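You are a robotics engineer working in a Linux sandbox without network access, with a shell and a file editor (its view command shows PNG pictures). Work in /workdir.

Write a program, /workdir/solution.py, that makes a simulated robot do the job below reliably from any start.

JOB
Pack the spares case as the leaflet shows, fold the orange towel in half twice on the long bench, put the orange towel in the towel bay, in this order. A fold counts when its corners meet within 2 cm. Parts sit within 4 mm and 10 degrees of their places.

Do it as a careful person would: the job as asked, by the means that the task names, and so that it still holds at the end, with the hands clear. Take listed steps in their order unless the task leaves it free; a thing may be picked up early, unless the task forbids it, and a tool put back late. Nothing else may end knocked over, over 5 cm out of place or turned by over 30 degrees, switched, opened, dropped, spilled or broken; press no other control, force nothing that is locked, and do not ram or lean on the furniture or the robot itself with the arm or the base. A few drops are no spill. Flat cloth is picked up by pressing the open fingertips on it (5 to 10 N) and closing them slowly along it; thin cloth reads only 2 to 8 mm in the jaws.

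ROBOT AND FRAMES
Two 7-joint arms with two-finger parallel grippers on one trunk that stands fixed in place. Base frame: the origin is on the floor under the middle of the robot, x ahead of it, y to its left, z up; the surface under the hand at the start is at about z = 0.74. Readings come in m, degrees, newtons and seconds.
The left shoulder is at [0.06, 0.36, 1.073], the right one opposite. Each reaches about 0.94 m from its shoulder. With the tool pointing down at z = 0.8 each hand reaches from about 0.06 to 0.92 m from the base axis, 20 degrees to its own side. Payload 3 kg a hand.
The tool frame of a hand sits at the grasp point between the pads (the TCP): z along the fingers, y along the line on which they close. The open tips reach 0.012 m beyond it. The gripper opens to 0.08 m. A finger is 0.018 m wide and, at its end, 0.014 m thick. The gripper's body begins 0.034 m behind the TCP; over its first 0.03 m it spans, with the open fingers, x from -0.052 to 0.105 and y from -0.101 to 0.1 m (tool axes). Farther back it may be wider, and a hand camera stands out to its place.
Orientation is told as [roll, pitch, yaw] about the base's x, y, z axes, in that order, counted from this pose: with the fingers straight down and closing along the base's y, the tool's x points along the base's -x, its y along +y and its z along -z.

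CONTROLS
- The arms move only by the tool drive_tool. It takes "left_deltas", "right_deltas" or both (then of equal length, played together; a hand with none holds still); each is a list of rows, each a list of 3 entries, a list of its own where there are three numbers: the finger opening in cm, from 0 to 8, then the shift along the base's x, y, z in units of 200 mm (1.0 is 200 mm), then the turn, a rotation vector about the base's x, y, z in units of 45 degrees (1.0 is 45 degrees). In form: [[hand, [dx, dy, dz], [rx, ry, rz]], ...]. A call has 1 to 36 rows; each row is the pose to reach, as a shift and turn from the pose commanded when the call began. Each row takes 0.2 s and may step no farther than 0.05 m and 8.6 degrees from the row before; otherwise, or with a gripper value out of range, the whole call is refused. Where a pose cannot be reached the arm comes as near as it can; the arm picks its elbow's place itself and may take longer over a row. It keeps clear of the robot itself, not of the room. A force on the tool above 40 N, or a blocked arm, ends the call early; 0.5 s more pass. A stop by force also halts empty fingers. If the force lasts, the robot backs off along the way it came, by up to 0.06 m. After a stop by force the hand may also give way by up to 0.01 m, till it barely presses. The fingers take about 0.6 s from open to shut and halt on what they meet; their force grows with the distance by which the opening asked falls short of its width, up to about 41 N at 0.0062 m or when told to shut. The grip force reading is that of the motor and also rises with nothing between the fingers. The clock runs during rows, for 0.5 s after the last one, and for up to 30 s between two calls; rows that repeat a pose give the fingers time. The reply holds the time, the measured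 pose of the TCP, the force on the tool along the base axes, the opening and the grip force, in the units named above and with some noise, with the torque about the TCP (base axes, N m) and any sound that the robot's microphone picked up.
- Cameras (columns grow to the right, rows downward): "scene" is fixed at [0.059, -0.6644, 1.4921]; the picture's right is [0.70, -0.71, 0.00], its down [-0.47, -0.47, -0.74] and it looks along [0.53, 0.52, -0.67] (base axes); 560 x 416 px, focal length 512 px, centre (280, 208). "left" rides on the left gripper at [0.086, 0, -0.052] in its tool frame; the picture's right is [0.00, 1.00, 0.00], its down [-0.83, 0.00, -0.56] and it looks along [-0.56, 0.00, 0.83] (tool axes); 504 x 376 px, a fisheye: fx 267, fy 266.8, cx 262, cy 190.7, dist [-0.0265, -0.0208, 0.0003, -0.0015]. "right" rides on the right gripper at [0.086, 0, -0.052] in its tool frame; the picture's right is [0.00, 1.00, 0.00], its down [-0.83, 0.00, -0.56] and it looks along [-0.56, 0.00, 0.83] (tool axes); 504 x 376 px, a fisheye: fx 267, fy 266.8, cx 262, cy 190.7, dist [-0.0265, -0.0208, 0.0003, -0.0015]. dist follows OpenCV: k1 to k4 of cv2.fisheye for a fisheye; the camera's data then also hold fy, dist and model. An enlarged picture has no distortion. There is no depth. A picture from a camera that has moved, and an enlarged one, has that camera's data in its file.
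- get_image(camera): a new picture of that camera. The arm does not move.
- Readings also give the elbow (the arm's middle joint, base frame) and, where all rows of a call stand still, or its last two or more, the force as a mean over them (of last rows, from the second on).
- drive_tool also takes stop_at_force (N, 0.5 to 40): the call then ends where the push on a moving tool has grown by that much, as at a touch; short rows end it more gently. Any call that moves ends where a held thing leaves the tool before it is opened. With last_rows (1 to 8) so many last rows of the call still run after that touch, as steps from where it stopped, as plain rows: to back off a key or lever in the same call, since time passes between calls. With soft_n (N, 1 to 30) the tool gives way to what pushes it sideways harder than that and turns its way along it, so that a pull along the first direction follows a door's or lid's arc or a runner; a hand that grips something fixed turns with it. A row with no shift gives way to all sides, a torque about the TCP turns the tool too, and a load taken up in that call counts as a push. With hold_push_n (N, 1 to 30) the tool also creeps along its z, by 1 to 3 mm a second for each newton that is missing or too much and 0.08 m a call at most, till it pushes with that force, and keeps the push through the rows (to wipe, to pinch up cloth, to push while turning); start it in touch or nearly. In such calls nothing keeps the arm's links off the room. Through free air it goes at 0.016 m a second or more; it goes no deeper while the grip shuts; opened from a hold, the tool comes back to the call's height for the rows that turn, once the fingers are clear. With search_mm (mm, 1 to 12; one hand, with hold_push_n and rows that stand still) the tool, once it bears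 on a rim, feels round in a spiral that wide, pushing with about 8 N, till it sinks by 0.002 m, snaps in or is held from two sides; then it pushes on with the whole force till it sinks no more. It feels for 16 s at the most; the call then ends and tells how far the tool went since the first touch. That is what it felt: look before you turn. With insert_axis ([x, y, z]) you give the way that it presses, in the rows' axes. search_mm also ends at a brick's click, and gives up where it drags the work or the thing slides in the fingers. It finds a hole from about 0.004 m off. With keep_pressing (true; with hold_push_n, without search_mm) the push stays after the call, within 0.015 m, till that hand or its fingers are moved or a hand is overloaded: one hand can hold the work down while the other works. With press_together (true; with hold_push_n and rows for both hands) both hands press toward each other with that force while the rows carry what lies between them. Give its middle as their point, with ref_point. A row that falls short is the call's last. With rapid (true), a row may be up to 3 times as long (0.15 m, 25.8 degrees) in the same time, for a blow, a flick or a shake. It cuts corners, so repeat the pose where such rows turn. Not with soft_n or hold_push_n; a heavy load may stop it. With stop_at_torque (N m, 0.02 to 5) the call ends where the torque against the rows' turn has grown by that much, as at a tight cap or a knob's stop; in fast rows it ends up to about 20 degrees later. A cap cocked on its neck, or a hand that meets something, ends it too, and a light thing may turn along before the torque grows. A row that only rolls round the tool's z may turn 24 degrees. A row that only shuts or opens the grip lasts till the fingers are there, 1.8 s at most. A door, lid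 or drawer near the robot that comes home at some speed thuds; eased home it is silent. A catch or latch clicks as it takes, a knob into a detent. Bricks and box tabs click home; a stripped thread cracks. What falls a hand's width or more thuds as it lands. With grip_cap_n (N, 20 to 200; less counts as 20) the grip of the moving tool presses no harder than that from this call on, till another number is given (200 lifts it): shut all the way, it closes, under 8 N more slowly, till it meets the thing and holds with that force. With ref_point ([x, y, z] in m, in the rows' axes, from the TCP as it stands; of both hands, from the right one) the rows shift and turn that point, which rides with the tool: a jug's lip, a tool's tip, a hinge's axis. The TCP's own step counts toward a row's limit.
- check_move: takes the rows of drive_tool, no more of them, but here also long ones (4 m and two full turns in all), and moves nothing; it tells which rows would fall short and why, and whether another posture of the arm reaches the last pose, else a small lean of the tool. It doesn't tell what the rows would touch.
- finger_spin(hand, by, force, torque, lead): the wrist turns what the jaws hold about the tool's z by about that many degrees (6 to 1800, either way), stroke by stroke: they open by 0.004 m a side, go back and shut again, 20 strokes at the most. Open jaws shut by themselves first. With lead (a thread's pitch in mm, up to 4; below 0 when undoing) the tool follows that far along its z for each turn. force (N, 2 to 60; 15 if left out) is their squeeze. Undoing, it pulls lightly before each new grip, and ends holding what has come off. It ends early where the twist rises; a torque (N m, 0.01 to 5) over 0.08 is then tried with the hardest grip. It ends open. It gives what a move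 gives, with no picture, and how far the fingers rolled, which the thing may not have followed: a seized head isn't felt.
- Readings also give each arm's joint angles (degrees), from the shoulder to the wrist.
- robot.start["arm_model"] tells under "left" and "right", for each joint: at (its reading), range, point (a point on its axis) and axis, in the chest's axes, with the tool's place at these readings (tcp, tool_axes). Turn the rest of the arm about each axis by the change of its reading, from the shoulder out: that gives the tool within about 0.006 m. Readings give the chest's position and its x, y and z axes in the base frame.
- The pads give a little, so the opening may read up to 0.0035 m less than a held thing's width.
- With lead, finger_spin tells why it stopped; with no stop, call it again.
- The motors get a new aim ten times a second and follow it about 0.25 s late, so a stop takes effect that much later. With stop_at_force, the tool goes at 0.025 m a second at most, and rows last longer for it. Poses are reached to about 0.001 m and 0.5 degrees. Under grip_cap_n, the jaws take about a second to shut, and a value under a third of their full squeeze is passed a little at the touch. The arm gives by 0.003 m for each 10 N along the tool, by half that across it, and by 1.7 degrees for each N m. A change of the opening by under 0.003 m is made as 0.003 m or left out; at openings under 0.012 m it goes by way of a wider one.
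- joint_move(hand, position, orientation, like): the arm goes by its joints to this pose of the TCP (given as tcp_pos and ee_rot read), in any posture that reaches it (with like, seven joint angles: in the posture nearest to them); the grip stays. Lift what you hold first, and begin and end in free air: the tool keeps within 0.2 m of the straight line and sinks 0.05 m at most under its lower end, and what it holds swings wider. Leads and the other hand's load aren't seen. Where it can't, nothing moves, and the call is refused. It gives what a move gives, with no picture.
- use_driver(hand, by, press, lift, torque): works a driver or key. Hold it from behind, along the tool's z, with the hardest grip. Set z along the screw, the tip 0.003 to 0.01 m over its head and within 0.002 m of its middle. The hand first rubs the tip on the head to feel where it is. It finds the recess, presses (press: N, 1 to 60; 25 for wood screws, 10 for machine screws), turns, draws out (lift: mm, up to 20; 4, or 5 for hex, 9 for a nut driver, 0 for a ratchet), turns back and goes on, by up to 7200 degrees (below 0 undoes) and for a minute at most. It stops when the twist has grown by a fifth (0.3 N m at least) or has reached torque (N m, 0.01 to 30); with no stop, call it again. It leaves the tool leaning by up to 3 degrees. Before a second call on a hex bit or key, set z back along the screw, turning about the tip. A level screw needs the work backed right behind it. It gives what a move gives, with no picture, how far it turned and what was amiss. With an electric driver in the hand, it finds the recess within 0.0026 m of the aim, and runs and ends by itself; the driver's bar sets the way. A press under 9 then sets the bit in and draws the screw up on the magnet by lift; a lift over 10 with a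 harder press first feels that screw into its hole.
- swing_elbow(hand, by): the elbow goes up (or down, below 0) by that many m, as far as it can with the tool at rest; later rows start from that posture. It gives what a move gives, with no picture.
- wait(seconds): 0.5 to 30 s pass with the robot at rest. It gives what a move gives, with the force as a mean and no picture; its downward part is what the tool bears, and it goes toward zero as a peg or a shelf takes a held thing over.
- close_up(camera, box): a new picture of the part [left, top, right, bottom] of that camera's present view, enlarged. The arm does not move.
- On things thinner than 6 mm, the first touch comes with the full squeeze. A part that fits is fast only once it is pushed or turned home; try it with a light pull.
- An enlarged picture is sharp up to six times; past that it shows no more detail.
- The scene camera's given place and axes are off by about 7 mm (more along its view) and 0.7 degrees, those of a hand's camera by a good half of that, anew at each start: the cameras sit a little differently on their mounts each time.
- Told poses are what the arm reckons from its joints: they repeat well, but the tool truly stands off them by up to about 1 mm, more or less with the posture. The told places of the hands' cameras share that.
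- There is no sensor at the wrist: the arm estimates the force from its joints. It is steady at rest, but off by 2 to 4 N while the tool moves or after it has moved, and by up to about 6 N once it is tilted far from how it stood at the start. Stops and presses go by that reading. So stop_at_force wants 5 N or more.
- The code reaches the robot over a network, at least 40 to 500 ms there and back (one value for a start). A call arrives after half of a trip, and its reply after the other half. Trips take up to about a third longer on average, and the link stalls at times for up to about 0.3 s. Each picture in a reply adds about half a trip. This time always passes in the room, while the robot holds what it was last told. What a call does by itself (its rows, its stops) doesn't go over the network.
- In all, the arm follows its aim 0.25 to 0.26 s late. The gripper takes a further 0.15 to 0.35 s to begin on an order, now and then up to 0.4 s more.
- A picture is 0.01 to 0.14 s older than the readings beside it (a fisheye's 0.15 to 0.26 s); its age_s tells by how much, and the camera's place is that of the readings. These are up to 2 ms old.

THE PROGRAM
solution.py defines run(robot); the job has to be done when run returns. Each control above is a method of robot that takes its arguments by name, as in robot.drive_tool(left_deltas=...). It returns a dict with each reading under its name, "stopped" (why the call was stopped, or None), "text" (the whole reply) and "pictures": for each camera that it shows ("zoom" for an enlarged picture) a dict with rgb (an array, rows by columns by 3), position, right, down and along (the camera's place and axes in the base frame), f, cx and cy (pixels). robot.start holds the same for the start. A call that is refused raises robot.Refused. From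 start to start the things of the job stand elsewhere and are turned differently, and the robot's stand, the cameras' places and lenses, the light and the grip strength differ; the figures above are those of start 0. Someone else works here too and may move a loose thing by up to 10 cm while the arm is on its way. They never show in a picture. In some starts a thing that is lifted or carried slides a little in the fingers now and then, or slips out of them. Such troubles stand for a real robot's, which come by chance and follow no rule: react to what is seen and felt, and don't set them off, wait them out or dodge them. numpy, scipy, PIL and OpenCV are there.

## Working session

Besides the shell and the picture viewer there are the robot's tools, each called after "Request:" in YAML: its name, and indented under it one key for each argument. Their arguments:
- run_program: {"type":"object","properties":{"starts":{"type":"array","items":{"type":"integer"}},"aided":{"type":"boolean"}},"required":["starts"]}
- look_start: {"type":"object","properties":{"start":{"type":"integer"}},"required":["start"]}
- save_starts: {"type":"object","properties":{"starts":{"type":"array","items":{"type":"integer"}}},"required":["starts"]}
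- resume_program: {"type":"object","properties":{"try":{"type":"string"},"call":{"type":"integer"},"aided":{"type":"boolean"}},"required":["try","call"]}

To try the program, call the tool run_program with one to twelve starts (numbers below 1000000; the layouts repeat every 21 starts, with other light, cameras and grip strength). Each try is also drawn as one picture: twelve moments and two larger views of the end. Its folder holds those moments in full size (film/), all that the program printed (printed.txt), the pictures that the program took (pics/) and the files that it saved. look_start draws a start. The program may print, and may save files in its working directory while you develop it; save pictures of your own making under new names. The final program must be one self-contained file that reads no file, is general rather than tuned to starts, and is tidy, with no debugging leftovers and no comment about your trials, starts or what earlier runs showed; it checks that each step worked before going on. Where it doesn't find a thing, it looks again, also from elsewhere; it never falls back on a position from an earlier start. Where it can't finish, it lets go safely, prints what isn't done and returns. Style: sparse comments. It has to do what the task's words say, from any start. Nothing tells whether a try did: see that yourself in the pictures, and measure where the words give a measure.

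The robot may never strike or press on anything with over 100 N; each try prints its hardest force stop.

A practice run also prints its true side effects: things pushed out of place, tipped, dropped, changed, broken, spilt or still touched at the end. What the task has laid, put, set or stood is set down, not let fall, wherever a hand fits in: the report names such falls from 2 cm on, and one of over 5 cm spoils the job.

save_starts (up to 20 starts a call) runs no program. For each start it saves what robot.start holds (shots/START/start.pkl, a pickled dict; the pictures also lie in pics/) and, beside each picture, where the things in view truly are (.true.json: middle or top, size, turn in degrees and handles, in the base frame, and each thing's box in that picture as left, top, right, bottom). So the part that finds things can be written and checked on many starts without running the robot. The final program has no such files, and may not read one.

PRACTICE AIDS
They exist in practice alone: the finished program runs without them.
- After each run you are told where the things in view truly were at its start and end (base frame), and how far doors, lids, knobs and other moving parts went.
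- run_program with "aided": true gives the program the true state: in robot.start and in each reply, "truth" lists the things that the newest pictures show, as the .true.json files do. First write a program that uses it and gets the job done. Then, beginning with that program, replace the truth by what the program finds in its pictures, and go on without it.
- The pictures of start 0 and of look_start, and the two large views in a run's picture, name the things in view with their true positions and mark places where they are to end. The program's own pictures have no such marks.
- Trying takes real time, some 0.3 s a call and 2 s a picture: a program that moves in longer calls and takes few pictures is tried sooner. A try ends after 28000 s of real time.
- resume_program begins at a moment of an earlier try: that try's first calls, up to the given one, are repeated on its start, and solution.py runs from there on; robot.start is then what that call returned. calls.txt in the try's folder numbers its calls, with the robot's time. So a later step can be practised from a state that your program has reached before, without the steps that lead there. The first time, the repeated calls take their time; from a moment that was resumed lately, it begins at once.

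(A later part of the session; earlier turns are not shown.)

```bash
cd /workdir && sed -n 270,320p src/70_towel.py && cat src/60_cloth.py
```

```text
                end = corner.point + (length - 0.02) * corner.ways[k]
                end = cloth.outline[norm(cloth.outline - end).argmin()]
                along = unit(end - corner.point)
                spot = end + 0.03 * np.cross(UP, along) * (1 - 2 * k)
                holds = [corner.hold(k), (spot, -along)][::1 - 2 * k]
                plans.append((corner.score * length / EDGE, holds, 0))
        plans = [(promise * 0.5 ** sum(self.misses(spot) for spot, _ in holds), holds, span)
                 for promise, holds, span in plans]
        return [plan[1:] for plan in sorted(plans, key=lambda plan: -plan[0]) if plan[0] > 0.12]

    def misses(self, spot, reach=0.025):
        return (sum(norm((spot - other)[:2]) < reach for other in self.missed)
                + 3 * sum(norm((spot - other)[:2]) < 0.012 for other in self.barred))

    def spread_by_edge(self, cloth):
        """Hang the towel from two spots on an edge and draw it out; whether there were such spots."""
        for holds, span in self.edge_holds(cloth):
            plan = self.pinch_poses(holds, 0.04)
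            if plan:
                (poses, swap), spots = plan, [spot for spot, _ in holds]
                if self.pinch(poses, 0.04, max(cloth.read(cloth.height, spots).max(), 0) + 0.002):
                    self.lay(-swap, max(span, norm(spots[0] - spots[1])))
                return True
        return False

    def spread_by_tip(self, cloth, press=7, most=np.inf):
        """Hang the towel from one point and draw it out, which bares the farthest corner; whether it got a hold."""
        holds = [(corner.score, *corner.hold(k)) for corner in cloth.corners if corner.score > 0.1 for k in (0, 1)]
        for point in cloth.outline[::15]:
            inward = unit(cloth.centre - point)
            holds.append((0, point + 0.036 * inward, spin(45 * len(self.missed)) @ inward))
        options = []
        for (score, spot, way), hand in itertools.product(holds, SIDE):
            pose, cost = self.pinch_pose(hand, spot, heading(way) + np.array([0, 180]), 0.042)
            worth = score + 3 * norm(spot - cloth.centre) - max(cost, 0.5) - 5 * (cost > 0.9) - 0.5 * self.misses(spot)
            options.append((worth, hand, pose))
        worth, hand, pose = max(options, key=lambda option: option[0])
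        if worth < -3:
            raise Trouble("the towel lies out of reach")
        held = self.pinch({hand: pose}, 0.042, max(cloth.read(cloth.height, pose[0]), 0) + 0.012, press, most=most)
        if held:
            self.trail(hand)
        return held

    def draw_out(self, cloth, corners=None):
        """One step toward a flat towel; by the corners of its top layer, if these are known."""
        cloth.corners = corners or cloth.corners
        if not self.spread_by_edge(cloth):
            self.spread_by_tip(cloth)

    def unfold(self, cloth, tip):
# ---------------------------------------------------------------- seeing the towel

EDGE, LAYER, INSET = 0.275, 0.006, 0.02


def sides(corners):
    return norm(corners - np.roll(corners, 1, axis=0))


def onto(outline, point, way):
    """A point moved along a way onto an outline."""
    return point + (outline[norm(outline - point).argmin()] - point) @ way * way


class Corner:
    """A tip of the towel's outline: the directions and lengths of its two edges, and how like a real corner it is."""

    def __init__(self, point, ways, lengths=(0, 0), score=1):
        self.point, self.lengths, self.score = at(point, BENCH), lengths, score
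        self.ways = ways if np.cross(*ways)[2] > 0 else ways[::-1]

    def hold(self, k):
        """A spot to pinch, and the way of the edge along which the ridge is to run; it won't rise across the weave."""
        return self.point + INSET * self.ways[k] + 0.031 * self.ways[1 - k], self.ways[k]


class Cloth:
    """The towel from above: its outline, and its height over the bench from the parallax of its weave."""
    CELL, HALF, PITCH = 0.00125, 0.27, 0.002

    def __init__(self, views, middle, level):
        self.views = views
        steps = np.arange(-self.HALF, self.HALF, self.CELL)
        self.origin = middle[:2] - self.HALF
        self.xy = np.dstack(np.meshgrid(middle[0] + steps, middle[1] + steps))
        woods, weaves = [], []
        for view in views:
            pixels = view.project(self.plane(level))
            self.cast = wood_tone(view.sample(view.tone(), pixels)[view.sees(pixels)])
            wood = norm((view.tone() - self.cast)[..., :2]) < 0.1
            plain = ndimage.binary_erosion(self.orange(view), iterations=3) | ndimage.binary_erosion(wood, iterations=5)
            grey = np.log(np.float32(view.rgb).mean(-1) + 5)
            weaves.append(np.tanh((blur(grey, 0.7) - blur(grey, 2.2)) / 0.015) * (plain & ~view.hidden))
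            woods.append(wood)
        self.align([weave * self.orange(view) for weave, view in zip(weaves, views)], level)
        self.mask, self.outline = self.silhouette(views, level)
        seen = self.seen(views, level)
        self.whole = not (ndimage.binary_dilation(self.mask, iterations=3) & ~ndimage.binary_erosion(seen.any(0))).any()
        self.centre = at(self.xy[self.mask].mean(0), BENCH)
        bench = (seen & (self.laid(views, woods, level) > 0.5)).all(0)
        self.height = self.relief(weaves, ndimage.binary_erosion(bench, iterations=16))
        self.corners = self.find_corners()

    def orange(self, view):
        if "orange" not in view.maps:
            tone = view.tone() - self.cast
            view.maps["orange"] = (tone[..., 0] > 0.15) & (tone[..., 1] < 0.05) & (tone[..., 1] > -0.75)
        return view.maps["orange"]

    def plane(self, height):
        return np.dstack([self.xy, np.full(self.xy.shape[:2], BENCH + height)])

    def laid(self, views, images, level):
        """An image for each view, laid on a plane."""
        plane = self.plane(level)
        return np.array([view.sample(np.float32(image), view.project(plane)) for view, image in zip(views, images)])

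    def seen(self, views, level):
        return np.array([view.sees(view.project(self.plane(level))) for view in views])

    def silhouette(self, views, level):
        """The towel's mask and outline, if its edge lies at this level."""
        seen = self.seen(views, level)
        mask = np.uint8((seen * self.laid(views, map(self.orange, views), level)).sum(0) > 0.6 * seen.sum(0))
        mask = cv2.morphologyEx(mask, cv2.MORPH_OPEN, np.ones((3, 3)))
        contour = max(cv2.findContours(mask, cv2.RETR_EXTERNAL, cv2.CHAIN_APPROX_NONE)[0], key=cv2.contourArea, default=None)
        if contour is None or cv2.contourArea(contour) * self.CELL ** 2 < 0.002:
            raise Trouble("the towel is not in sight")
        return cv2.drawContours(0 * mask, [contour], 0, 1, -1) > 0, self.trace(self.origin + contour[:, 0] * self.CELL)

    def align(self, weaves, level):
        """Shift the cameras a little, so that the weave moves only along the lines between them."""
        views, layers = self.views, self.laid(self.views, weaves, level)
        rows, errors = np.zeros((3, 3, 3)), []
        for row, (i, j) in zip(rows, itertools.combinations(range(3), 2)):
            match = cv2.matchTemplate(layers[i], layers[j][16:-16, 16:-16], cv2.TM_CCORR)
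            match = cv2.resize(match, None, fx=5, fy=5, interpolation=cv2.INTER_CUBIC)
            shift = at((np.array(cv2.minMaxLoc(match)[3]) - 82) / 5 * self.CELL, 0)
            row[j] = unit(np.cross(UP, views[j].eye - views[i].eye))
            row[i] = -row[j]
            errors.append(shift @ row[j])
        if np.abs(errors).max() < 0.007:
            for view, shift in zip(views, np.linalg.lstsq(rows.reshape(3, 9), errors)[0].reshape(3, 3)):
                view.eye = view.eye + shift

    def trace(self, points):
        """Evenly spaced points, anticlockwise."""
        if cv2.contourArea(np.float32(points), True) < 0:
            points = points[::-1]
        points = ndimage.gaussian_filter1d(points, 1.2, axis=0, mode="wrap")
        run = np.r_[0, np.cumsum(norm(np.diff(points, axis=0)))]
        even = np.arange(0, run[-1], self.PITCH)
        return np.c_[np.interp(even, run, points[:, 0]), np.interp(even, run, points[:, 1]), np.full(len(even), BENCH)]

    def relief(self, weaves, wood):
        levels = np.arange(-0.008, 0.052, 0.0015)
        match = []
        for level in levels:
            layers = self.laid(self.views, weaves, level)
            power = sum(layer ** 2 for layer in layers)
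            agreement = blur(sum(layers) ** 2 - power, 3.2) / (blur(power, 3.2) + 0.05)
            match.append(agreement + 0.7 * blur(agreement, 8))
        match = np.array(match)
        fine = np.arange(levels[0], 0.008, 0.0002)
        on_wood = ndimage.map_coordinates(match[:, wood].sum(1), [(fine - levels[0]) / 0.0015])
        return ndimage.median_filter(levels[match.argmax(0)], 5) - fine[on_wood.argmax()]

    def read(self, grid, points):
        cells = np.rint((np.asarray(points)[..., :2] - self.origin) / self.CELL).astype(int).clip(0, len(grid) - 1)
        return grid[cells[..., 1], cells[..., 0]]

    def find_corners(self):
        line = self.outline
        ahead, behind = (unit(np.roll(line, -k, axis=0) - line) for k in (11, -11))
        tip = np.where(np.cross(ahead, behind)[:, 2] > 0, angle(ahead, behind), 180)
        corners = []
        for i in np.nonzero((tip < 128) & (tip == ndimage.minimum_filter1d(tip, 17, mode="wrap")))[0]:
            edges = [line[(i + sign * np.arange(140)) % len(line)] for sign in (1, -1)]
            ways = [unit(side[13:20].mean(0) - side[3:8].mean(0)) for side in edges]
            point = line[i] - 0.001 * unit(ways[0] + ways[1])
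            lengths, rough = [], 0
            for side, way in zip(edges, ways):
                along = unit(side[8:] - side[:-8])
                bent = angle(along[2:], unit(side[10:] - point)) > 28
                lengths.append(norm(side[(bent.argmax() if bent.any() else 130) + 6] - point))
                rough += np.abs((side[2:20] - point) @ np.cross(UP, way)).mean()
            patch = [point + a * ways[0] + b * ways[1] for a in (0.01, 0.02, 0.03) for b in (0.01, 0.02, 0.03)]
            thick = max(np.median(self.read(self.height, patch)) - 0.007, 0)
            score = np.exp(-((angle(*ways) - 90) / 20) ** 2 - (rough / 0.006) ** 2) / (1 + (thick / 0.005) ** 2)
            corners.append(Corner(point, ways, lengths, score))
        return corners

    def quad(self):
        """Corners of the four straight sides that fit the outline, and how far the outline strays from them."""
        line = self.outline[:, :2]
        box = cv2.boxPoints(cv2.minAreaRect(np.float32(line))).astype(float)
        lines = []
        for a, b in zip(box, np.roll(box, -1, axis=0)):
            along = unit(b - a)
            run, off = (line - a) @ along / norm(b - a), np.abs((line - a) @ [-along[1], along[0]])
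            near = line[(run > 0.1) & (run < 0.9) & (off < 0.03)]
            if len(near) < 10:
                return np.c_[box, np.full(4, BENCH)], 1.0
            vx, vy, x, y = cv2.fitLine(np.float32(near), cv2.DIST_L1, 0, 1e-4, 1e-3).ravel()
            lines.append([-vy, vx, vx * y - vy * x])
        lines = np.array(lines, float)
        corners = np.array([np.linalg.lstsq(lines[[i - 1, i], :2], lines[[i - 1, i], 2])[0] for i in range(4)])
        stray = max(norm(line - corners[:, None]).min(1).max(), np.abs(line @ lines[:, :2].T - lines[:, 2]).min(1).max())
        return np.c_[corners, np.full(4, BENCH)], stray

    def oblong(self, short, long):
        """Whether the outline is a fair rectangle of about this size."""
        size = np.sort(cv2.minAreaRect(np.float32(self.outline[:, :2]))[1])
        return np.abs(size - [short, long]).max() < 0.032 and self.mask.sum() * self.CELL ** 2 > 0.78 * size.prod()

    def square(self):
        """The four tips of the towel if it lies flat, else None."""
        corners, stray = self.quad()
        if stray < 0.014 and len(self.corners) > 3:
            tips = np.array([corner.point for corner in self.corners])
            tips = tips[norm(tips - corners[:, None]).argmin(1)]
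            if norm(tips - corners).max() < 0.018 and sides(tips).min() > 0.925 * EDGE:
                return tips
        return None

    def tips(self, above, ways, level, expected):
        """The tips at the corner that two ways point to, reckoned along them, from the lowest to the topmost.

        There is a view from straight above, and the top layer should lie at a level. Tips that stick out are measured;
        the others are taken to be where they are expected, which may depend on the top one.
        """
        rim = self.silhouette([above], level)[1] @ ways.T
        near = norm(rim - rim[rim.sum(1).argmax()])
        bulge = sum(unit(rim - np.roll(rim, k, axis=0)) for k in (3, -3)).sum(1)
        shown = rim[(bulge > 0.9) & (bulge == ndimage.maximum_filter1d(bulge, 5, mode="wrap")) & (near < 0.04)] + 0.001
        rim = np.r_[rim[near < 0.032] - 0.001, shown]
        top, outer = self.top_tip(above, ways, level, rim), rim.max(0)
        own = norm(shown - top) < 0.0055
        if own.any():
            top = shown[norm(shown - top).argmin()]
        lower = np.minimum(expected(top), outer)
        for i, k in zip(*linear_sum_assignment(norm(lower[:, None] - shown[~own]) ** 2)):
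            lower[i] = shown[~own][k]
        for k in np.nonzero(outer > np.maximum(top + 0.004, lower.max(0) + 0.002))[0]:
            lower[lower[:, k].argmax(), k] = outer[k]
        return np.r_[lower, [top]]

    def top_tip(self, above, ways, level, rim):
        patch, height = np.array(list(itertools.product((0.006, 0.011, 0.016), repeat=2))), level
        for _ in range(2):
            top = rim.max(0)
            for k in (0, 1, 0):
                top[k] = rim[:, k].max()
                top[k] -= self.top_edge(above, at(top @ ways, BENCH + height), -ways[k], -ways[1 - k]) + 0.001
            height = np.median(self.read(self.height, (top - patch) @ ways)) - LAYER / 2
            height = np.clip(height, level - LAYER, level + 0.025)
        # Where too few layers lie, the top one ends farther in.
        return top - 0.04 * (np.median(self.read(self.height, (top - patch - 0.01) @ ways)) < 0.85 * level)

    def top_edge(self, above, origin, inward, along):
        """How far inward from a point the edge of the top layer lies: the first sharp line met on the way out."""
        depths, slants = np.arange(0.052, -0.016, -0.0005), np.linspace(-0.35, 0.35, 15)
        run = np.linspace(0.006, 0.034, 40)
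        points = origin + (depths[:, None] + slants[:, None, None] * run)[..., None] * inward + run[:, None] * along
        power = 0
        for view in (*self.views, above):
            tone = view.sample(view.tone(), view.project(points)).mean(2)
            fine, broad = (ndimage.gaussian_filter1d(tone, width, axis=1, order=1) for width in (1.2, 3))
            power += ndimage.maximum_filter1d(((fine - broad) ** 2).sum(-1), 3, axis=1)
        strength = np.sqrt(power.max(0))
        peaks = (strength == ndimage.maximum_filter1d(strength, 11)) & (strength > 4 * np.percentile(strength, 35))
        return max(depths[peaks & (depths < 0.043) & (depths > -0.005)], default=-0.001)
```

```bash
cd /workdir && cat src/50_planning.py
```

```text
# ---------------------------------------------------------------- planning how to move a part

def hand_skin():
    """Points on the shut gripper, and the way each of them goes as it opens."""
    points, ways = [], []
    for k, (low, high) in enumerate(hand_boxes(0)):
        spacing = 0.006 if k < 4 else 0.011 if k in (4, 6, 7, 8) else 0.02
        grid = np.array(list(itertools.product(*[np.linspace(a, b, int((b - a) / spacing) + 2) for a, b in zip(low, high)])))
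        grid = grid[(grid == high).any(1) | (grid == low)[:, :2].any(1)]
        points.append(grid)
        ways.append(np.tile([0, 0.5 * np.sign(low[1] + high[1]) * (k < 4), 0], (len(grid), 1)))
    return np.float32(np.concatenate(points)), np.float32(np.concatenate(ways))


class Terrain:
    """The height of all that is on the bench but one part, with a narrow and with a wide margin round it."""
    CELL, CORNER, SIZE = 0.001, np.array([0.0, -1.0]), (1800, 1300)
    SKIN, WAYS = hand_skin()

    def __init__(self, site, without):
        height = np.full(self.SIZE, BENCH, np.float32)

        def paint(points):
            cells = np.int32((points[:, :2] - self.CORNER) / self.CELL)
            cv2.fillConvexPoly(height, cv2.convexHull(cells), float(points[:, 2].max()))

        paint(site.board.corners(BOARD_TOP))
        paint(site.case.corners(RIM))
        paint(site.case.world(box_corners([-0.094, -0.171, FOAM], [0.094, -0.011, FOAM])))
        paint(site.case.world(box_corners([-0.093, -0.006, FLOOR], [0.093, 0.171, FLOOR])))
        pieces = [part.world(shape.rings[i:i + 2].reshape(-1, 3)) for shape, part in site.parts.items()
                  if shape is not without for i in range(len(shape.materials))]
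        part = site.parts[without]
        if len(site.towel):
            on_top = norm((site.towel - part.centre)[:, :2]).min() < 0.03
            pieces.append(site.towel * [1, 1, 0] + (part.bottom() - 0.008 if on_top else BENCH + 0.06) * UP)
        if site.leaflet:
            # The leaflet gets a margin, unless the part lies at its foot.
            near = site.leaflet.local(part.skin())[:, 1].max()
            foot = np.interp(near, [-0.14, -0.12, -0.097, -0.085], [-0.115, -0.095, -0.095, -0.083])
            pieces += [site.leaflet.world(box_corners([-0.225, foot + y, 0], [0.225, 0.11, BENCH + z]))
                       for y, z in np.linspace([0, 0.007], [0.134, 0.272], 40)]
        for piece in sorted(pieces, key=lambda piece: piece[:, 2].max()):
            paint(piece)
        self.heights = np.dstack([cv2.dilate(height, cv2.getStructuringElement(cv2.MORPH_ELLIPSE, (size, size)))
                                  for size in (3, 11)])

    def headroom(self, points):
        cells = np.int32((points[..., :2] - np.float32(self.CORNER)) / self.CELL)
        under = self.heights[cells[..., 1].clip(0, self.SIZE[0] - 1), cells[..., 0].clip(0, self.SIZE[1] - 1)]
        return (points[..., 2:] - under).min(-2)

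    def clearance(self, p, R, openings):
        """For stacks of poses: how far the hand could sink, with the narrow and with the wide margin."""
        points = self.SKIN + np.float32(openings).reshape(-1, 1, 1) * self.WAYS
        return self.headroom(points @ np.float32(R).transpose(0, 2, 1) + np.float32(p)[:, None])

    def cost(self, hand, p, R, openings, lenient=False):
        """For stacks of poses that the hand comes down to: a cost, infinite where it cannot."""
        load = np.maximum(strain(hand, p, R, 0.202), strain(hand, p * [1, 1, 0] + SAFE * UP, R, 0.202))
        cost = np.where((load < 0.85 + 0.1 * lenient) & (R[:, 2, 2] < -0.3), np.maximum(load - 0.45, 0) ** 2 * 3, np.inf)
        for chunk in np.array_split(np.nonzero(cost < np.inf)[0], len(p) // 500 + 1):
            narrow, wide = self.clearance(p[chunk], R[chunk], openings[chunk]).T
            cost[chunk] += np.where(narrow > 0.0015 - 0.003 * lenient, 0.3 * ramp(wide, 0.003, 0)
                                    + 0.25 * ramp(narrow, 0.006, 0.0015) + ramp(narrow, 0.0015, -0.0015), np.inf)
        return cost


class Holds:
    """Ways to hold a shape: poses of the tool in its frame, the widths there and all over, and a cost for each."""

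    def __init__(self, p, R, width, girth, cost):
        self.p, self.R, self.width, self.girth, self.cost = p, R, width, girth, cost

    def __getitem__(self, which):
        return Holds(self.p[which], self.R[which], self.width[which], self.girth[which], self.cost[which])

    def clear_in(self, shape, postures):
        """The holds that keep the hand off the bench while the shape rests on it in one of some postures."""
        corners = np.concatenate([box_corners(*box) for box in hand_boxes(0.03)])
        lowest = [self.p @ axes[2] + (axes[2] @ self.R @ corners.T).min(1) + shape.depth(axes) for axes in postures]
        return self[np.max(lowest, axis=0) > 0.0015]

    def poses(self, centres, axes):
        """The tool's poses for each hold (rows) with the part in each of some poses."""
        return centres + np.einsum("mij,nj->nmi", axes, self.p), axes @ self.R[:, None]

    def costs(self, hand, terrain, centres, axes, play, lenient=False):
        p, R = self.poses(centres, axes)
        openings = np.repeat(self.girth + 2 * play, len(axes))
        return terrain.cost(hand, p.reshape(-1, 3), R.reshape(-1, 3, 3), openings, lenient).reshape(p.shape[:2])


def find_holds(shape, pitches, asides, short=0.0):
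    """The holds at some angles to the shape's axis, with the TCP on the axis or some way back from it.

    The fingertips may fall a little short of the axis.
    """
    yaws, levels = [0] if shape.round else [0, 90], np.arange(0.008, shape.height + 0.009, 0.002) - shape.height / 2
    yaw, pitch, level, aside = np.array(list(itertools.product(yaws, pitches, levels, asides))).T
    R = np.array([tool(*angles) for angles in zip(yaw, pitch)])
    p = level[:, None] * UP - aside[:, None] * unit(R[..., 2] * [1, 1, 0])
    widths = 2 * (shape.widths[0] + shape.widths[1] * (yaw[:, None] > 0))
    girth = widths.max(1)
    x, _, z = np.moveaxis((shape.levels[:, None] * UP - p[:, None]) @ R, -1, 0)
    depth = np.min([0.009 - np.abs(x), TIP + short - z, z + 0.008], axis=0)
    width = (widths * (depth > -0.001)).max(1)
    touch = ramp(depth, 0.0005, 0.005) * (widths > width[:, None] - (0.009 if shape.soft else 0.0012))
    grip = np.minimum(touch.sum(1) * shape.height / len(shape.levels), 0.009)
    lever = np.abs(touch @ shape.levels) / (touch.sum(1) + 1e-6) * np.abs(np.sin(np.radians(pitch)))
    clear = hand_gaps(p, R, 0.08, shape.skin)[:, 4:].min(1) > 0.005
    grip = grip * clear * (width > 0.008) * (width > (0.9 if shape.soft else 0.5) * girth)
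    slant = np.abs(pitch) * (np.abs(pitches).min() == 0)
    cost = 0.6 * (1 - grip / grip.max()) + 4 * lever + 8 * aside + 0.008 * slant + 0.3 * (yaw > 0)
    holds = Holds(p, R, width, girth, cost + 0.3 * (width < 0.75 * widths.max(1)))
    return holds[grip > (0.5 if shape.soft else 0.25) * grip.max()]


def end_holds(shape):
    """The holds on a lying shape's two ends."""
    downs = [[1.0, 0, 0]] if shape.round else [[0, 1.0, 0], [0, -1.0, 0]]
    options = list(itertools.product(downs, (UP, -UP), (0, 0.004, 0.008), (0, -0.004, 0.004)))
    R = np.array([np.c_[np.cross(across, down), across, down] for down, across, _, _ in options])
    p = np.array([axes @ [aside, 0, -back] for axes, (_, _, back, aside) in zip(R, options)])
    width = np.full(len(p), shape.height)
    return Holds(p, R, width, width, 30 * norm(p))


def skew_holds(part):
    """The holds from above at any angle to a part as it lies; the jaws turn it as they shut."""
    yaw, pitch, back, aside = np.array(list(itertools.product(
        range(0, 360, 15), (0, 12, -12, -22), (0, 0.004, 0.008), (0, 0.004)))).T
    R, axes = np.array([tool(*angles) for angles in zip(yaw, pitch)]), levelled(part)
    across = (part.skin() - part.centre) @ R[..., 1].T
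    p = np.einsum("nij,jn->ni", R, [aside, (across.max(0) + across.min(0)) / 2, -back])
    girth = np.ptp(across, axis=0)
    cost = 20 * (girth - girth.min()) + 0.008 * np.abs(pitch) + 30 * (back + aside)
    return Holds(p @ axes, axes.T @ R, np.full(len(p), 0.009), girth, cost)[girth < 0.072]


def turns(shape):
    """The turns about its axis that leave a shape as it is."""
    return np.array([spin(yaw) for yaw in range(0, 360, 15 if shape.round else 180)])


def levelled(part):
    """The part with its y axis level, if it is round."""
    if not part.shape.round:
        return part.axes
    y = unit(np.cross(UP, part.axis)) if 3 < part.tilt() < 177 else unit(np.cross(part.axis, [1, 0, 0]))
    return np.c_[np.cross(y, part.axis), y, part.axis]


class Goals:
    """Poses in which a part may be let go, with a cost for each."""

    def __init__(self, centres, axes, cost, in_case):
        self.centres, self.axes = np.repeat(centres, len(axes), axis=0), np.tile(axes, (len(centres), 1, 1))
        self.cost, self.in_case, self.play = np.repeat(cost, len(axes)), in_case, 0.003 if in_case else 0.007

    def costs(self, hand, terrain, holds, lenient=False):
        return self.cost + holds.costs(hand, terrain, self.centres, self.axes, self.play, lenient)


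def pocket_goals(site, shape):
    """In the pocket, or a little short of its floor where the fingers have no room."""
    seat, short = site.seat(shape), np.array([0, 0.003, 0.006, 0.008])
    return Goals(seat.centre + short[:, None] * UP, seat.axes @ turns(shape), 30 * short, True)


def bench_goals(site, shape, postures):
    """On free spots of the bench that the right hand reaches well."""
    spots = site.spots(0.02)
    others = np.concatenate([site.towel] + [part.skin() for other, part in site.parts.items() if other is not shape])
    room = np.minimum(site.room(spots), norm(spots[:, None, :2] - others[::3, :2]).min(1))
    load = strain("right", spots + 0.04 * UP, np.tile(tool(45), (len(spots), 1, 1)))
    cost = 8 * np.maximum(0.075 - room, 0) + np.maximum(load - 0.4, 0) + 0.2 * norm(spots - at(site.board.centre, BENCH))
    chosen = []
    for i in np.argsort(cost):
        if room[i] > 0.035 and len(chosen) < 8 and all(norm(spots[i] - spots[k]) > 0.06 for k in chosen):
            chosen.append(i)
    axes = np.array([spin(yaw) @ R for yaw in range(0, 360, 20) for R in postures])
    return Goals(spots[chosen] + shape.depth(axes[0]) * UP, axes, cost[chosen], False)


class Move:
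    """A hand, its hold on a part, its pose and the jaws' play at the pick, and where the part is to go."""

    def __init__(self, cost, hand, hold, pose, play, goals, goal):
        self.cost, self.hand, self.hold, self.pose, self.goals, self.goal = cost, hand, hold, pose, goals, goal
        self.width, self.girth, self.opening = hold.width[0], hold.girth[0], hold.girth[0] + 2 * play


def best_move(hand, terrain, part, holds, goals, shunned, lenient):
    """The cheapest way for a hand to take a part to one of some goals, or None."""
    axes = levelled(part) @ turns(part.shape)
    p, R = holds.poses(part.centre, axes)
    play = 0.0025 if lenient else PLAY
    picks = holds.cost[:, None] + holds.costs(hand, terrain, part.centre, axes, play, lenient) + 0.4 * np.abs(R[..., 2, 1])
    for other in shunned:
        picks += 0.5 * (norm(p - other[0]) < 0.008) * (norm(R - other[1]).max(-1) < 0.4)
    best = None
    for i in np.argsort(picks.min(1))[:60]:
        if not picks[i].min() + goals.cost.min() < (best.cost if best else np.inf):
            break
        q, S = (stack[0] for stack in holds[[i]].poses(goals.centres, goals.axes))
        total = (picks[i][:, None] + goals.costs(hand, terrain, holds[[i]])
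                 + 0.0005 * angle(R[i, :, None, :, 0], S[:, :, 0]))
        j, k = np.unravel_index(total.argmin(), total.shape)
        if total[j, k] < (best.cost if best else np.inf):
            best = Move(total[j, k], hand, holds[[i]], (p[i, j], R[i, j]), play, goals, (q[k], S[k]))
    return best


def plan_move(site, terrain, part, shunned):
    """Into the pocket if one move does it; else to the bench: upright, lying ready for that, or just with more room."""
    shape, tilt = part.shape, part.tilt()
    standing, inverted = [np.eye(3)], [lean(180)]
    lying = [lean(side) @ spin(0 if shape.round else 90) for side in (90, -90)]

    def holds_for(postures, pitches, asides):
        return find_holds(shape, pitches, asides).clear_in(shape, postures)

    def staged(postures, next_holds):
        goals, ready = bench_goals(site, shape, postures), next_holds.clear_in(shape, postures)
        ready = ready[np.argsort(ready.cost)[:16]]
        goals.cost += np.min([ready.costs(hand, terrain, goals.centres, goals.axes, PLAY) for hand in SIDE], axis=(0, 1))
        return goals

    def options():
        if tilt < 50:
            yield 0, ["right"], holds_for(standing, (0, 12, -12, 24, -24, 35), [0]), pocket_goals(site, shape)
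            yield 1, SIDE, holds_for(standing, (0, 15, -15, 30, -30, 45), [0]), bench_goals(site, shape, standing)
            return
        righting = holds_for(standing, (55, 62, 70, -35, -40), np.arange(0, 0.0115, 0.0016))
        if tilt < 125:
            yield 0, SIDE, righting, bench_goals(site, shape, standing)
        pitches = (90, -90, 75, -75, 105, -105) if tilt < 125 else (145, 140, -125, -120)
        laying, goals = holds_for(lying, pitches, np.arange(0, 0.009, 0.002)), staged(lying, righting)
        yield 1.5, SIDE, laying, goals
        yield 2, SIDE, end_holds(shape), goals
        if tilt > 125:
            yield 3, SIDE, holds_for(inverted, (180, 165, -165, 150, -150), [0]), staged(inverted, laying)

    def last_resorts():
        """A part that has fallen into a corner is taken by as much of it as the fingertips reach."""
        pitches = np.outer([1, -1], tilt + np.array([0, -15, 15, -30, 30])).ravel()
        holds = find_holds(shape, pitches, np.arange(0, 0.0165, 0.002), 0.4 * shape.radius)
        postures = standing if tilt < 40 else lying if tilt < 140 else inverted
        yield 0, SIDE, holds.clear_in(shape, postures), bench_goals(site, shape, postures)
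        if 40 <= tilt < 140:
            yield 0.5, SIDE, end_holds(shape), bench_goals(site, shape, lying)
        yield 1, SIDE, skew_holds(part), bench_goals(site, shape, [levelled(part)])

    def choose(choices, lenient):
        best, least = None, np.inf
        for penalty, hands, holds, goals in choices:
            for move in filter(None, [best_move(hand, terrain, part, holds, goals, shunned, lenient) for hand in hands]):
                if move.cost + penalty < least:
                    best, least = move, move.cost + penalty
            if least < 1.25:
                break
        return best

    return choose(options(), False) or (None if site.seated(part) else choose(last_resorts(), True))
```

```bash
cd /workdir && cat src/55_packing.py
```

```text
# ---------------------------------------------------------------- packing the case

class Packer:
    """Takes the parts to their pockets, by way of the bench where one move will not do."""

    def __init__(self, rig, site):
        self.rig, self.site = rig, site
        self.packed, self.set_down, self.shunned, self.doubted = set(), set(), [], []
        self.last_seen, self.case_known, self.rechecked = {}, False, set()

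    # Keeping track of the parts and the case

    def note(self, shape, part):
        site = self.site
        self.packed.discard(shape)
        if not part:
            self.last_seen[shape] = site.parts.pop(shape).centre if shape in site.parts else self.last_seen.get(shape)
            return
        site.parts[shape] = part
        if shape in self.set_down and site.seated(part):
            self.packed.add(shape)

    def update(self, views, middle, reach):
        """Check the known parts against some pictures, and seek the others in them."""
        for view in views:
            weigh(view, self.site)
        for a, b in itertools.combinations(self.doubted, 2):
            if a.shape is b.shape and norm(a.centre - b.centre) < 0.015:
                explain(a, views)
        for shape in sorted(SHAPES, key=lambda shape: (shape not in self.packed, MATERIALS.index(shape.key))):
            part = self.site.parts.get(shape)
            if part and shape not in self.packed and sum(view.sees(view.project(part.skin())).all() for view in views) > 1:
                part = confirm(part, self.site, views)
                self.note(shape, part)
            if not part:
                part = find_part(shape, self.site, views, middle, reach)
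                self.note(shape, part)
            if part:
                explain(part, views, shape in self.packed)

    def survey(self):
        rig, site = self.rig, self.site
        middle = at(site.board.centre, BENCH + 0.02) + 0.04 * site.bench.axes[:, 0]
        views = circle(rig, "left", middle, 0.4, [middle + k * 0.11 * site.board.axes[:, 1] for k in (-1, 1)], 0.2)
        site.board, _ = snap_slab(site.board, views, rectangle(BOARD_HALF, BOARD_TOP), [0.008, 0.004, 0.002, 0.0015],
                                  mount=rig.mount["left"])
        self.update(views, site.board.centre, 0.36)

    def survey_case(self):
        """Find the case's exact place; returns the pictures of it."""
        rig, site = self.rig, self.site
        for attempt in range(3):
            if attempt:
                rig.park(*SIDE)
                self.move_case(look_round(rig, lambda mosaic: find_case(mosaic, site.bench)))
            middle = at(site.case.world(FOAM_MIDDLE), FOAM)
            views = circle(rig, "right", middle, 0.3, [middle], 0.13)
            mount = rig.mount["right"].copy()
            case, support = fit_case(site.case, [masked(view, site.parts.values()) for view in views], self.unpacked(), 0.03,
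                                     None if self.packed else mount)
            if support > 0.35:
                rig.mount["right"], self.case_known = mount, True
                self.move_case(case)
                return views
        raise Trouble("the case is not in sight")

    def unpacked(self):
        return [shape for shape in SHAPES if shape not in self.packed]

    def move_case(self, case):
        old, self.site.case = self.site.case, case
        for shape, part in self.site.parts.items():
            if old.distance(part.centre) < 0:
                self.site.parts[shape] = part.carried((old.centre, old.axes), (case.centre, case.axes))

    def search(self, shape):
        """Look where a part was last seen, then farther and farther from there."""
        site = self.site
        last = self.last_seen.get(shape)
        last = at(site.board.centre if last is None else last, BENCH + 0.02)
        places = [at(site.bench.world([x, y, 0]), BENCH + 0.02) for x in np.arange(-0.82, 0.2, 0.25) for y in (-0.29, -0.05)]
        for place in [last] + sorted(places, key=lambda place: norm(place - last)):
            hand = "left" if place[1] > 0 else "right"
            if norm((place - SHOULDER[hand])[:2]) < 0.9:
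                self.update(circle(self.rig, hand, place, 0.33, [place], 0.17), place, 0.24)
            if shape in site.parts:
                return
        self.doubted.clear()
        raise Trouble(f"the {shape.name} is not in sight")

    def glance(self, hand, part):
        """Look closely at a part and note where it is now."""
        shape = part.shape
        view = self.rig.look(hand, part.centre, shape.height / 2 + 0.025)
        weigh(view, self.site)
        view = masked(view, self.site.parts.values(), part)
        found = confirm(part, self.site, [view]) or find_part(shape, self.site, [view], part.centre, 0.05)
        if found:
            found = orient(found, view)
        else:
            self.doubted.append(part)
        self.note(shape, found)
        return found

    def examine(self, part, ways):
        """Glance at a part along the easiest of some ways."""
        eyes = part.centre + 0.24 * unit(ways)
        hand, eye = min(itertools.product(SIDE, eyes), key=lambda option: viewpoint(*option, part.centre, 0)[1])
        self.rig.park(OTHER[hand])
        self.rig.face(hand, eye, part.centre)
        return self.glance(hand, part)

    def inspect(self):
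        """Look at all the pockets again, and closely at those in doubt."""
        site, views = self.site, self.survey_case()
        for view in views:
            weigh(view, site)
        for shape in [shape for shape in SHAPES if shape in self.packed]:
            seat = site.seat(shape)
            self.note(shape, confirm(seat, site, [masked(view, site.parts.values(), seat) for view in views]))
            for yaw in (180, 90, 270):
                if shape not in self.packed:
                    self.examine(seat, [UP + 0.4 * bearing(yaw + by) for by in (0, -40, 40)])

    # Moving

    def travel(self, hand, terrain, pose, lift, load=np.zeros((0, 3)), grip=None):
        """Cross over all that is on the bench, no higher than need be, and stop at least some way above a pose."""
        rig, bench, start, routes = self.rig, self.site.bench, self.rig.pose(hand), []
        points = np.r_[terrain.SKIN + 0.06 * terrain.WAYS, load]
        (middle,), (turned,) = route(hand, start, pose, [0.5])
        for pull in (0, 0.1, 0.2):
            stops = [start, (middle - pull * bench.axes[:, 1], turned), pose]
            p, R = (np.concatenate(stack) for stack in zip(*[route(hand, *leg, np.linspace(0, 1, 20))
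                                                            for leg in zip(stops, stops[1:])]))
            height = 0.025 - terrain.headroom(points @ R.transpose(0, 2, 1) + p[:, None] * [1, 1, 0])[:, 1].min()
            routes.append((height + pull * (0.4 if bench.distance(stops[1][0]) < -0.1 else 9), height, stops))
        _, height, (start, middle, end) = min(routes, key=lambda option: option[0])
        hover = max(pose[0][2] + lift, TALLEST - (points @ pose[1][2]).min())
        if start[0][2] < height - 0.01:
            self.rise(hand, height - start[0][2])
            if len(load):
                self.check_grip(hand)
        stops = [(at(p, max(height, z)), R) for (p, R), z in ((middle, (start[0][2] + hover) / 2), (end, hover))]
        stops += [(at(end[0], hover), end[1])] * int(height > hover + 0.02)
        rig.go({hand: stops}, grip=grip, rest=1)

    def lower(self, hand, pose, above=0.0, force=8):
        """Go over a pose, at least some way above it, and gently down; returns how far short the hand was held up."""
        rig, (p, R) = self.rig, pose
        for _ in range(2):
            start = rig.pose(hand)
            top = max(start[0][2] - p[2], above)
            over = at(start[0], p[2] + top), start[1]
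            count = int(rows_needed(hand, over, (p + top * UP, R))) + 1
            poses = [over, *zip(*route(hand, over, (p + top * UP, R), np.arange(1, count + 1) / count))]
            heights = np.r_[np.arange(top - 0.005, 0.008, -0.005), np.arange(min(top, 0.008) - 0.002, 0, -0.002), 0]
            poses += [(p + height * UP, R) for height in heights]
            if not rig.drive({hand: [(*stop, rig.asked[hand]) for stop in poses]}, stop_at_force=force):
                return 0.0
            if rig.asked[hand] == 0 and not self.holding(hand):
                break
            above = 0.0
        return rig.pose(hand)[0][2] - p[2]

    def feel_in(self, hand, pose):
        """Feel round the rim of a pocket till the part sinks; returns how far short of its pose the hand stays."""
        self.check_grip(hand)
        self.rig.set_grip([hand], [0] * 3, hold_push_n=6, search_mm=4, insert_axis=[0, 0, -1])
        return self.rig.pose(hand)[0][2] - pose[0][2]

    def rise(self, hand, by):
        p, R = self.rig.pose(hand)
        self.rig.move(hand, (p + min(by, 0.012) * UP, R), (p + by * UP, R), rest=1)

    def holding(self, hand):
        return self.rig.asked[hand] == 0 and self.rig.opening(hand) > 0.003

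    def check_grip(self, hand):
        if not self.holding(hand):
            raise Trouble("the part has slipped out")

    def pick(self, part, terrain, move):
        """Returns the gripped part in the tool's frame, or None if it is not where it was thought to be."""
        rig, hand, shape = self.rig, move.hand, part.shape
        rig.park(OTHER[hand])
        rig.untwist(hand)
        self.travel(hand, terrain, move.pose, 0.06, grip=move.opening)
        found = self.glance(hand, part)
        if not found or shape in self.packed:
            return None
        if norm(found.centre - part.centre) > 0.006 or angle(found.axis, part.axis) > 12:
            return None
        change = turn(swing(part.axis, found.axis)) if shape.round else found.axes @ part.axes.T
        move.pose = found.centre + change @ (move.pose[0] - part.centre), change @ move.pose[1]
        if self.lower(hand, move.pose) > 0.003:
            raise Trouble("something is in the way")
        rig.set_grip([hand], [0, 0])
        if not (0.5 * move.width if shape.soft else move.width - 0.005) < rig.opening(hand) < move.girth + 0.004:
            self.doubted.append(found)
            raise Trouble("the part is not gripped")
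        p, R = rig.pose(hand)
        return Part(shape, (found.centre - p) @ R * [1, 0, 1], move.hold.R[0].T)

    def measure(self, move, held):
        """Look at the part in the hand and at the case below it; returns the part in the tool's frame."""
        rig, site, hand, shape = self.rig, self.site, move.hand, held.shape
        self.check_grip(hand)
        pose = rig.pose(hand)
        expected = held.carried(ORIGIN, pose)
        view = masked(rig.look(hand, expected.centre, shape.height / 2 + 0.018), site.parts.values(), expected)
        part = fit_held(expected, view, min((rig.opening(hand) + 0.0012) / move.width, 1) if shape.soft else 1)
        if not move.goals.in_case:
            change = turn(swing(expected.axis, part.axis)) if part and angle(expected.axis, part.axis) > 8 else np.eye(3)
            return expected.carried(pose, (pose[0], change @ pose[1])).carried(pose, ORIGIN)
        part = part or expected
        view = masked(rig.look(hand, at(site.seat(shape).centre, FOAM), 0.075), [part, *site.parts.values()])
        edges = foam_edges(self.unpacked())
        case, support = snap_slab(site.case, [view], edges, [0.003, 0.002, 0.0015], yellowness, firm=True)
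        if support > 0.22:
            self.move_case(case)
        elif support < 0.1 or shape not in self.rechecked:
            self.rechecked.add(shape)
            self.case_known = False
            raise Trouble("the case may have moved")
        return part.carried(pose, ORIGIN)

    def aim(self, move, terrain, held):
        """The pose in which to let go of a part, given how it sits in the hand."""
        goals = pocket_goals(self.site, held.shape) if move.goals.in_case else move.goals
        hold = Holds(held.local(np.zeros((1, 3))), held.axes.T[None], move.hold.width, move.hold.girth, 0)
        p, R = (stack[0] for stack in hold.poses(goals.centres, goals.axes))
        cost = goals.costs(move.hand, terrain, hold, lenient=True)[0]
        cost += 0.02 * angle(R[..., 0], move.goal[1][:, 0]) + 10 * norm((p - move.goal[0])[:, :2])
        if cost.min() > move.cost + 2.5:
            raise Trouble("the part has slid too far in the fingers")
        return p[cost.argmin()], R[cost.argmin()]

    def place(self, held, terrain, move):
        """Carry a gripped part to its goal; returns it as let go."""
        rig, hand, into_case = self.rig, move.hand, move.goals.in_case

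        def gap():
            return (FOAM if into_case else BENCH) + 0.006 - held.carried(ORIGIN, move.goal).bottom()

        self.travel(hand, terrain, move.goal, 0.03, held.skin())
        for _ in range(3):
            self.check_grip(hand)
            self.lower(hand, (move.goal[0] + gap() * UP, move.goal[1]))
            held = self.measure(move, held)
            p, R = move.goal = self.aim(move, terrain, held)
            if into_case:
                if self.lower(hand, move.goal, gap() - 0.002, 6) < 0.003 or self.feel_in(hand, move.goal) < 0.003:
                    break
            elif self.lower(hand, (p - 0.003 * UP, R), gap(), 6) < 0.014:
                break
        else:
            self.case_known = not into_case
            raise Trouble("the part does not go down")
        self.check_grip(hand)
        part = held.carried(ORIGIN, rig.pose(hand))
        rig.set_grip([hand], [move.girth + 2 * move.goals.play] * 2)
        self.rise(hand, 0.065)
        return self.site.seat(part.shape) if into_case else part.moved(np.r_[0, 0, BENCH - part.bottom(), 0, 0, 0])

    def give_up(self, shape, terrain, move):
        """Put a part that is still in the hand back where it came from, and forget where it is."""
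        rig, hand = self.rig, move.hand
        if self.holding(hand) and rig.miss(hand, *move.pose) > 0.005:
            try:
                self.travel(hand, terrain, move.pose, 0.03, box_corners([-0.02] * 3, [0.02, 0.02, 0.06]))
            except Trouble:
                move.pose = at(rig.pose(hand)[0], BENCH + TIP), rig.pose(hand)[1]
            if self.holding(hand):
                self.lower(hand, move.pose, force=6)
        self.note(shape, None)
        if rig.asked[hand] == 0:
            self.last_seen[shape] = rig.pose(hand)[0]
            rig.set_grip([hand], [move.opening] * 2)
        self.rise(hand, 0.08)
        self.shunned.append(move.pose)

    def transfer(self, part):
        shape, terrain = part.shape, Terrain(self.site, part.shape)
        move = plan_move(self.site, terrain, part, self.shunned)
        if not move and self.site.seated(part):
            self.set_down.add(shape)
            self.note(shape, part)
            return
        if not move and part.score > 0.6:
            raise Trouble(f"there is no room to take the {shape.name}")
        if not move:
            self.doubted.append(part)
            self.note(shape, None)
            return
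        try:
            held = self.pick(part, terrain, move)
            if held:
                del self.site.parts[shape]
                self.set_down.discard(shape)
                part = self.site.parts[shape] = self.place(held, terrain, move)
                if move.goals.in_case:
                    self.set_down.add(shape)
                    self.glance(move.hand, part)
        except FAULTS:
            self.give_up(shape, terrain, move)

    def pack(self, shape):
        for _ in range(10):
            if not self.case_known:
                self.survey_case()
            if shape not in self.site.parts:
                self.search(shape)
            if shape in self.packed:
                return
            part, seat = self.site.parts[shape], self.site.seat(shape)
            for other in self.site.parts.values():
                if other is not part and norm((other.skin() - seat.centre)[:, :2]).min() < shape.radius:
                    raise Trouble(f"the {other.shape.name} lies over the pocket of the {shape.name}")
            if shape.key in TWO_FACED and 50 < part.tilt() < 130:
                part = self.examine(part, [UP + end * part.axis for end in (1, -1)])
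            if part:
                self.transfer(part)

    def pack_all(self):
        """Go through the leaflet's steps, then again for whatever a last look finds amiss; returns what is left."""
        for attempt in range(3):
            wanted = self.unpacked()
            for shape in wanted:
                try:
                    self.pack(shape)
                except FAULTS as trouble:
                    print(f"Passing over a part for now: {trouble}.")
                    self.rig.park(*SIDE)
            self.inspect()
            if not self.unpacked() or (attempt and self.unpacked() == wanted):
                break
        return self.unpacked()
```

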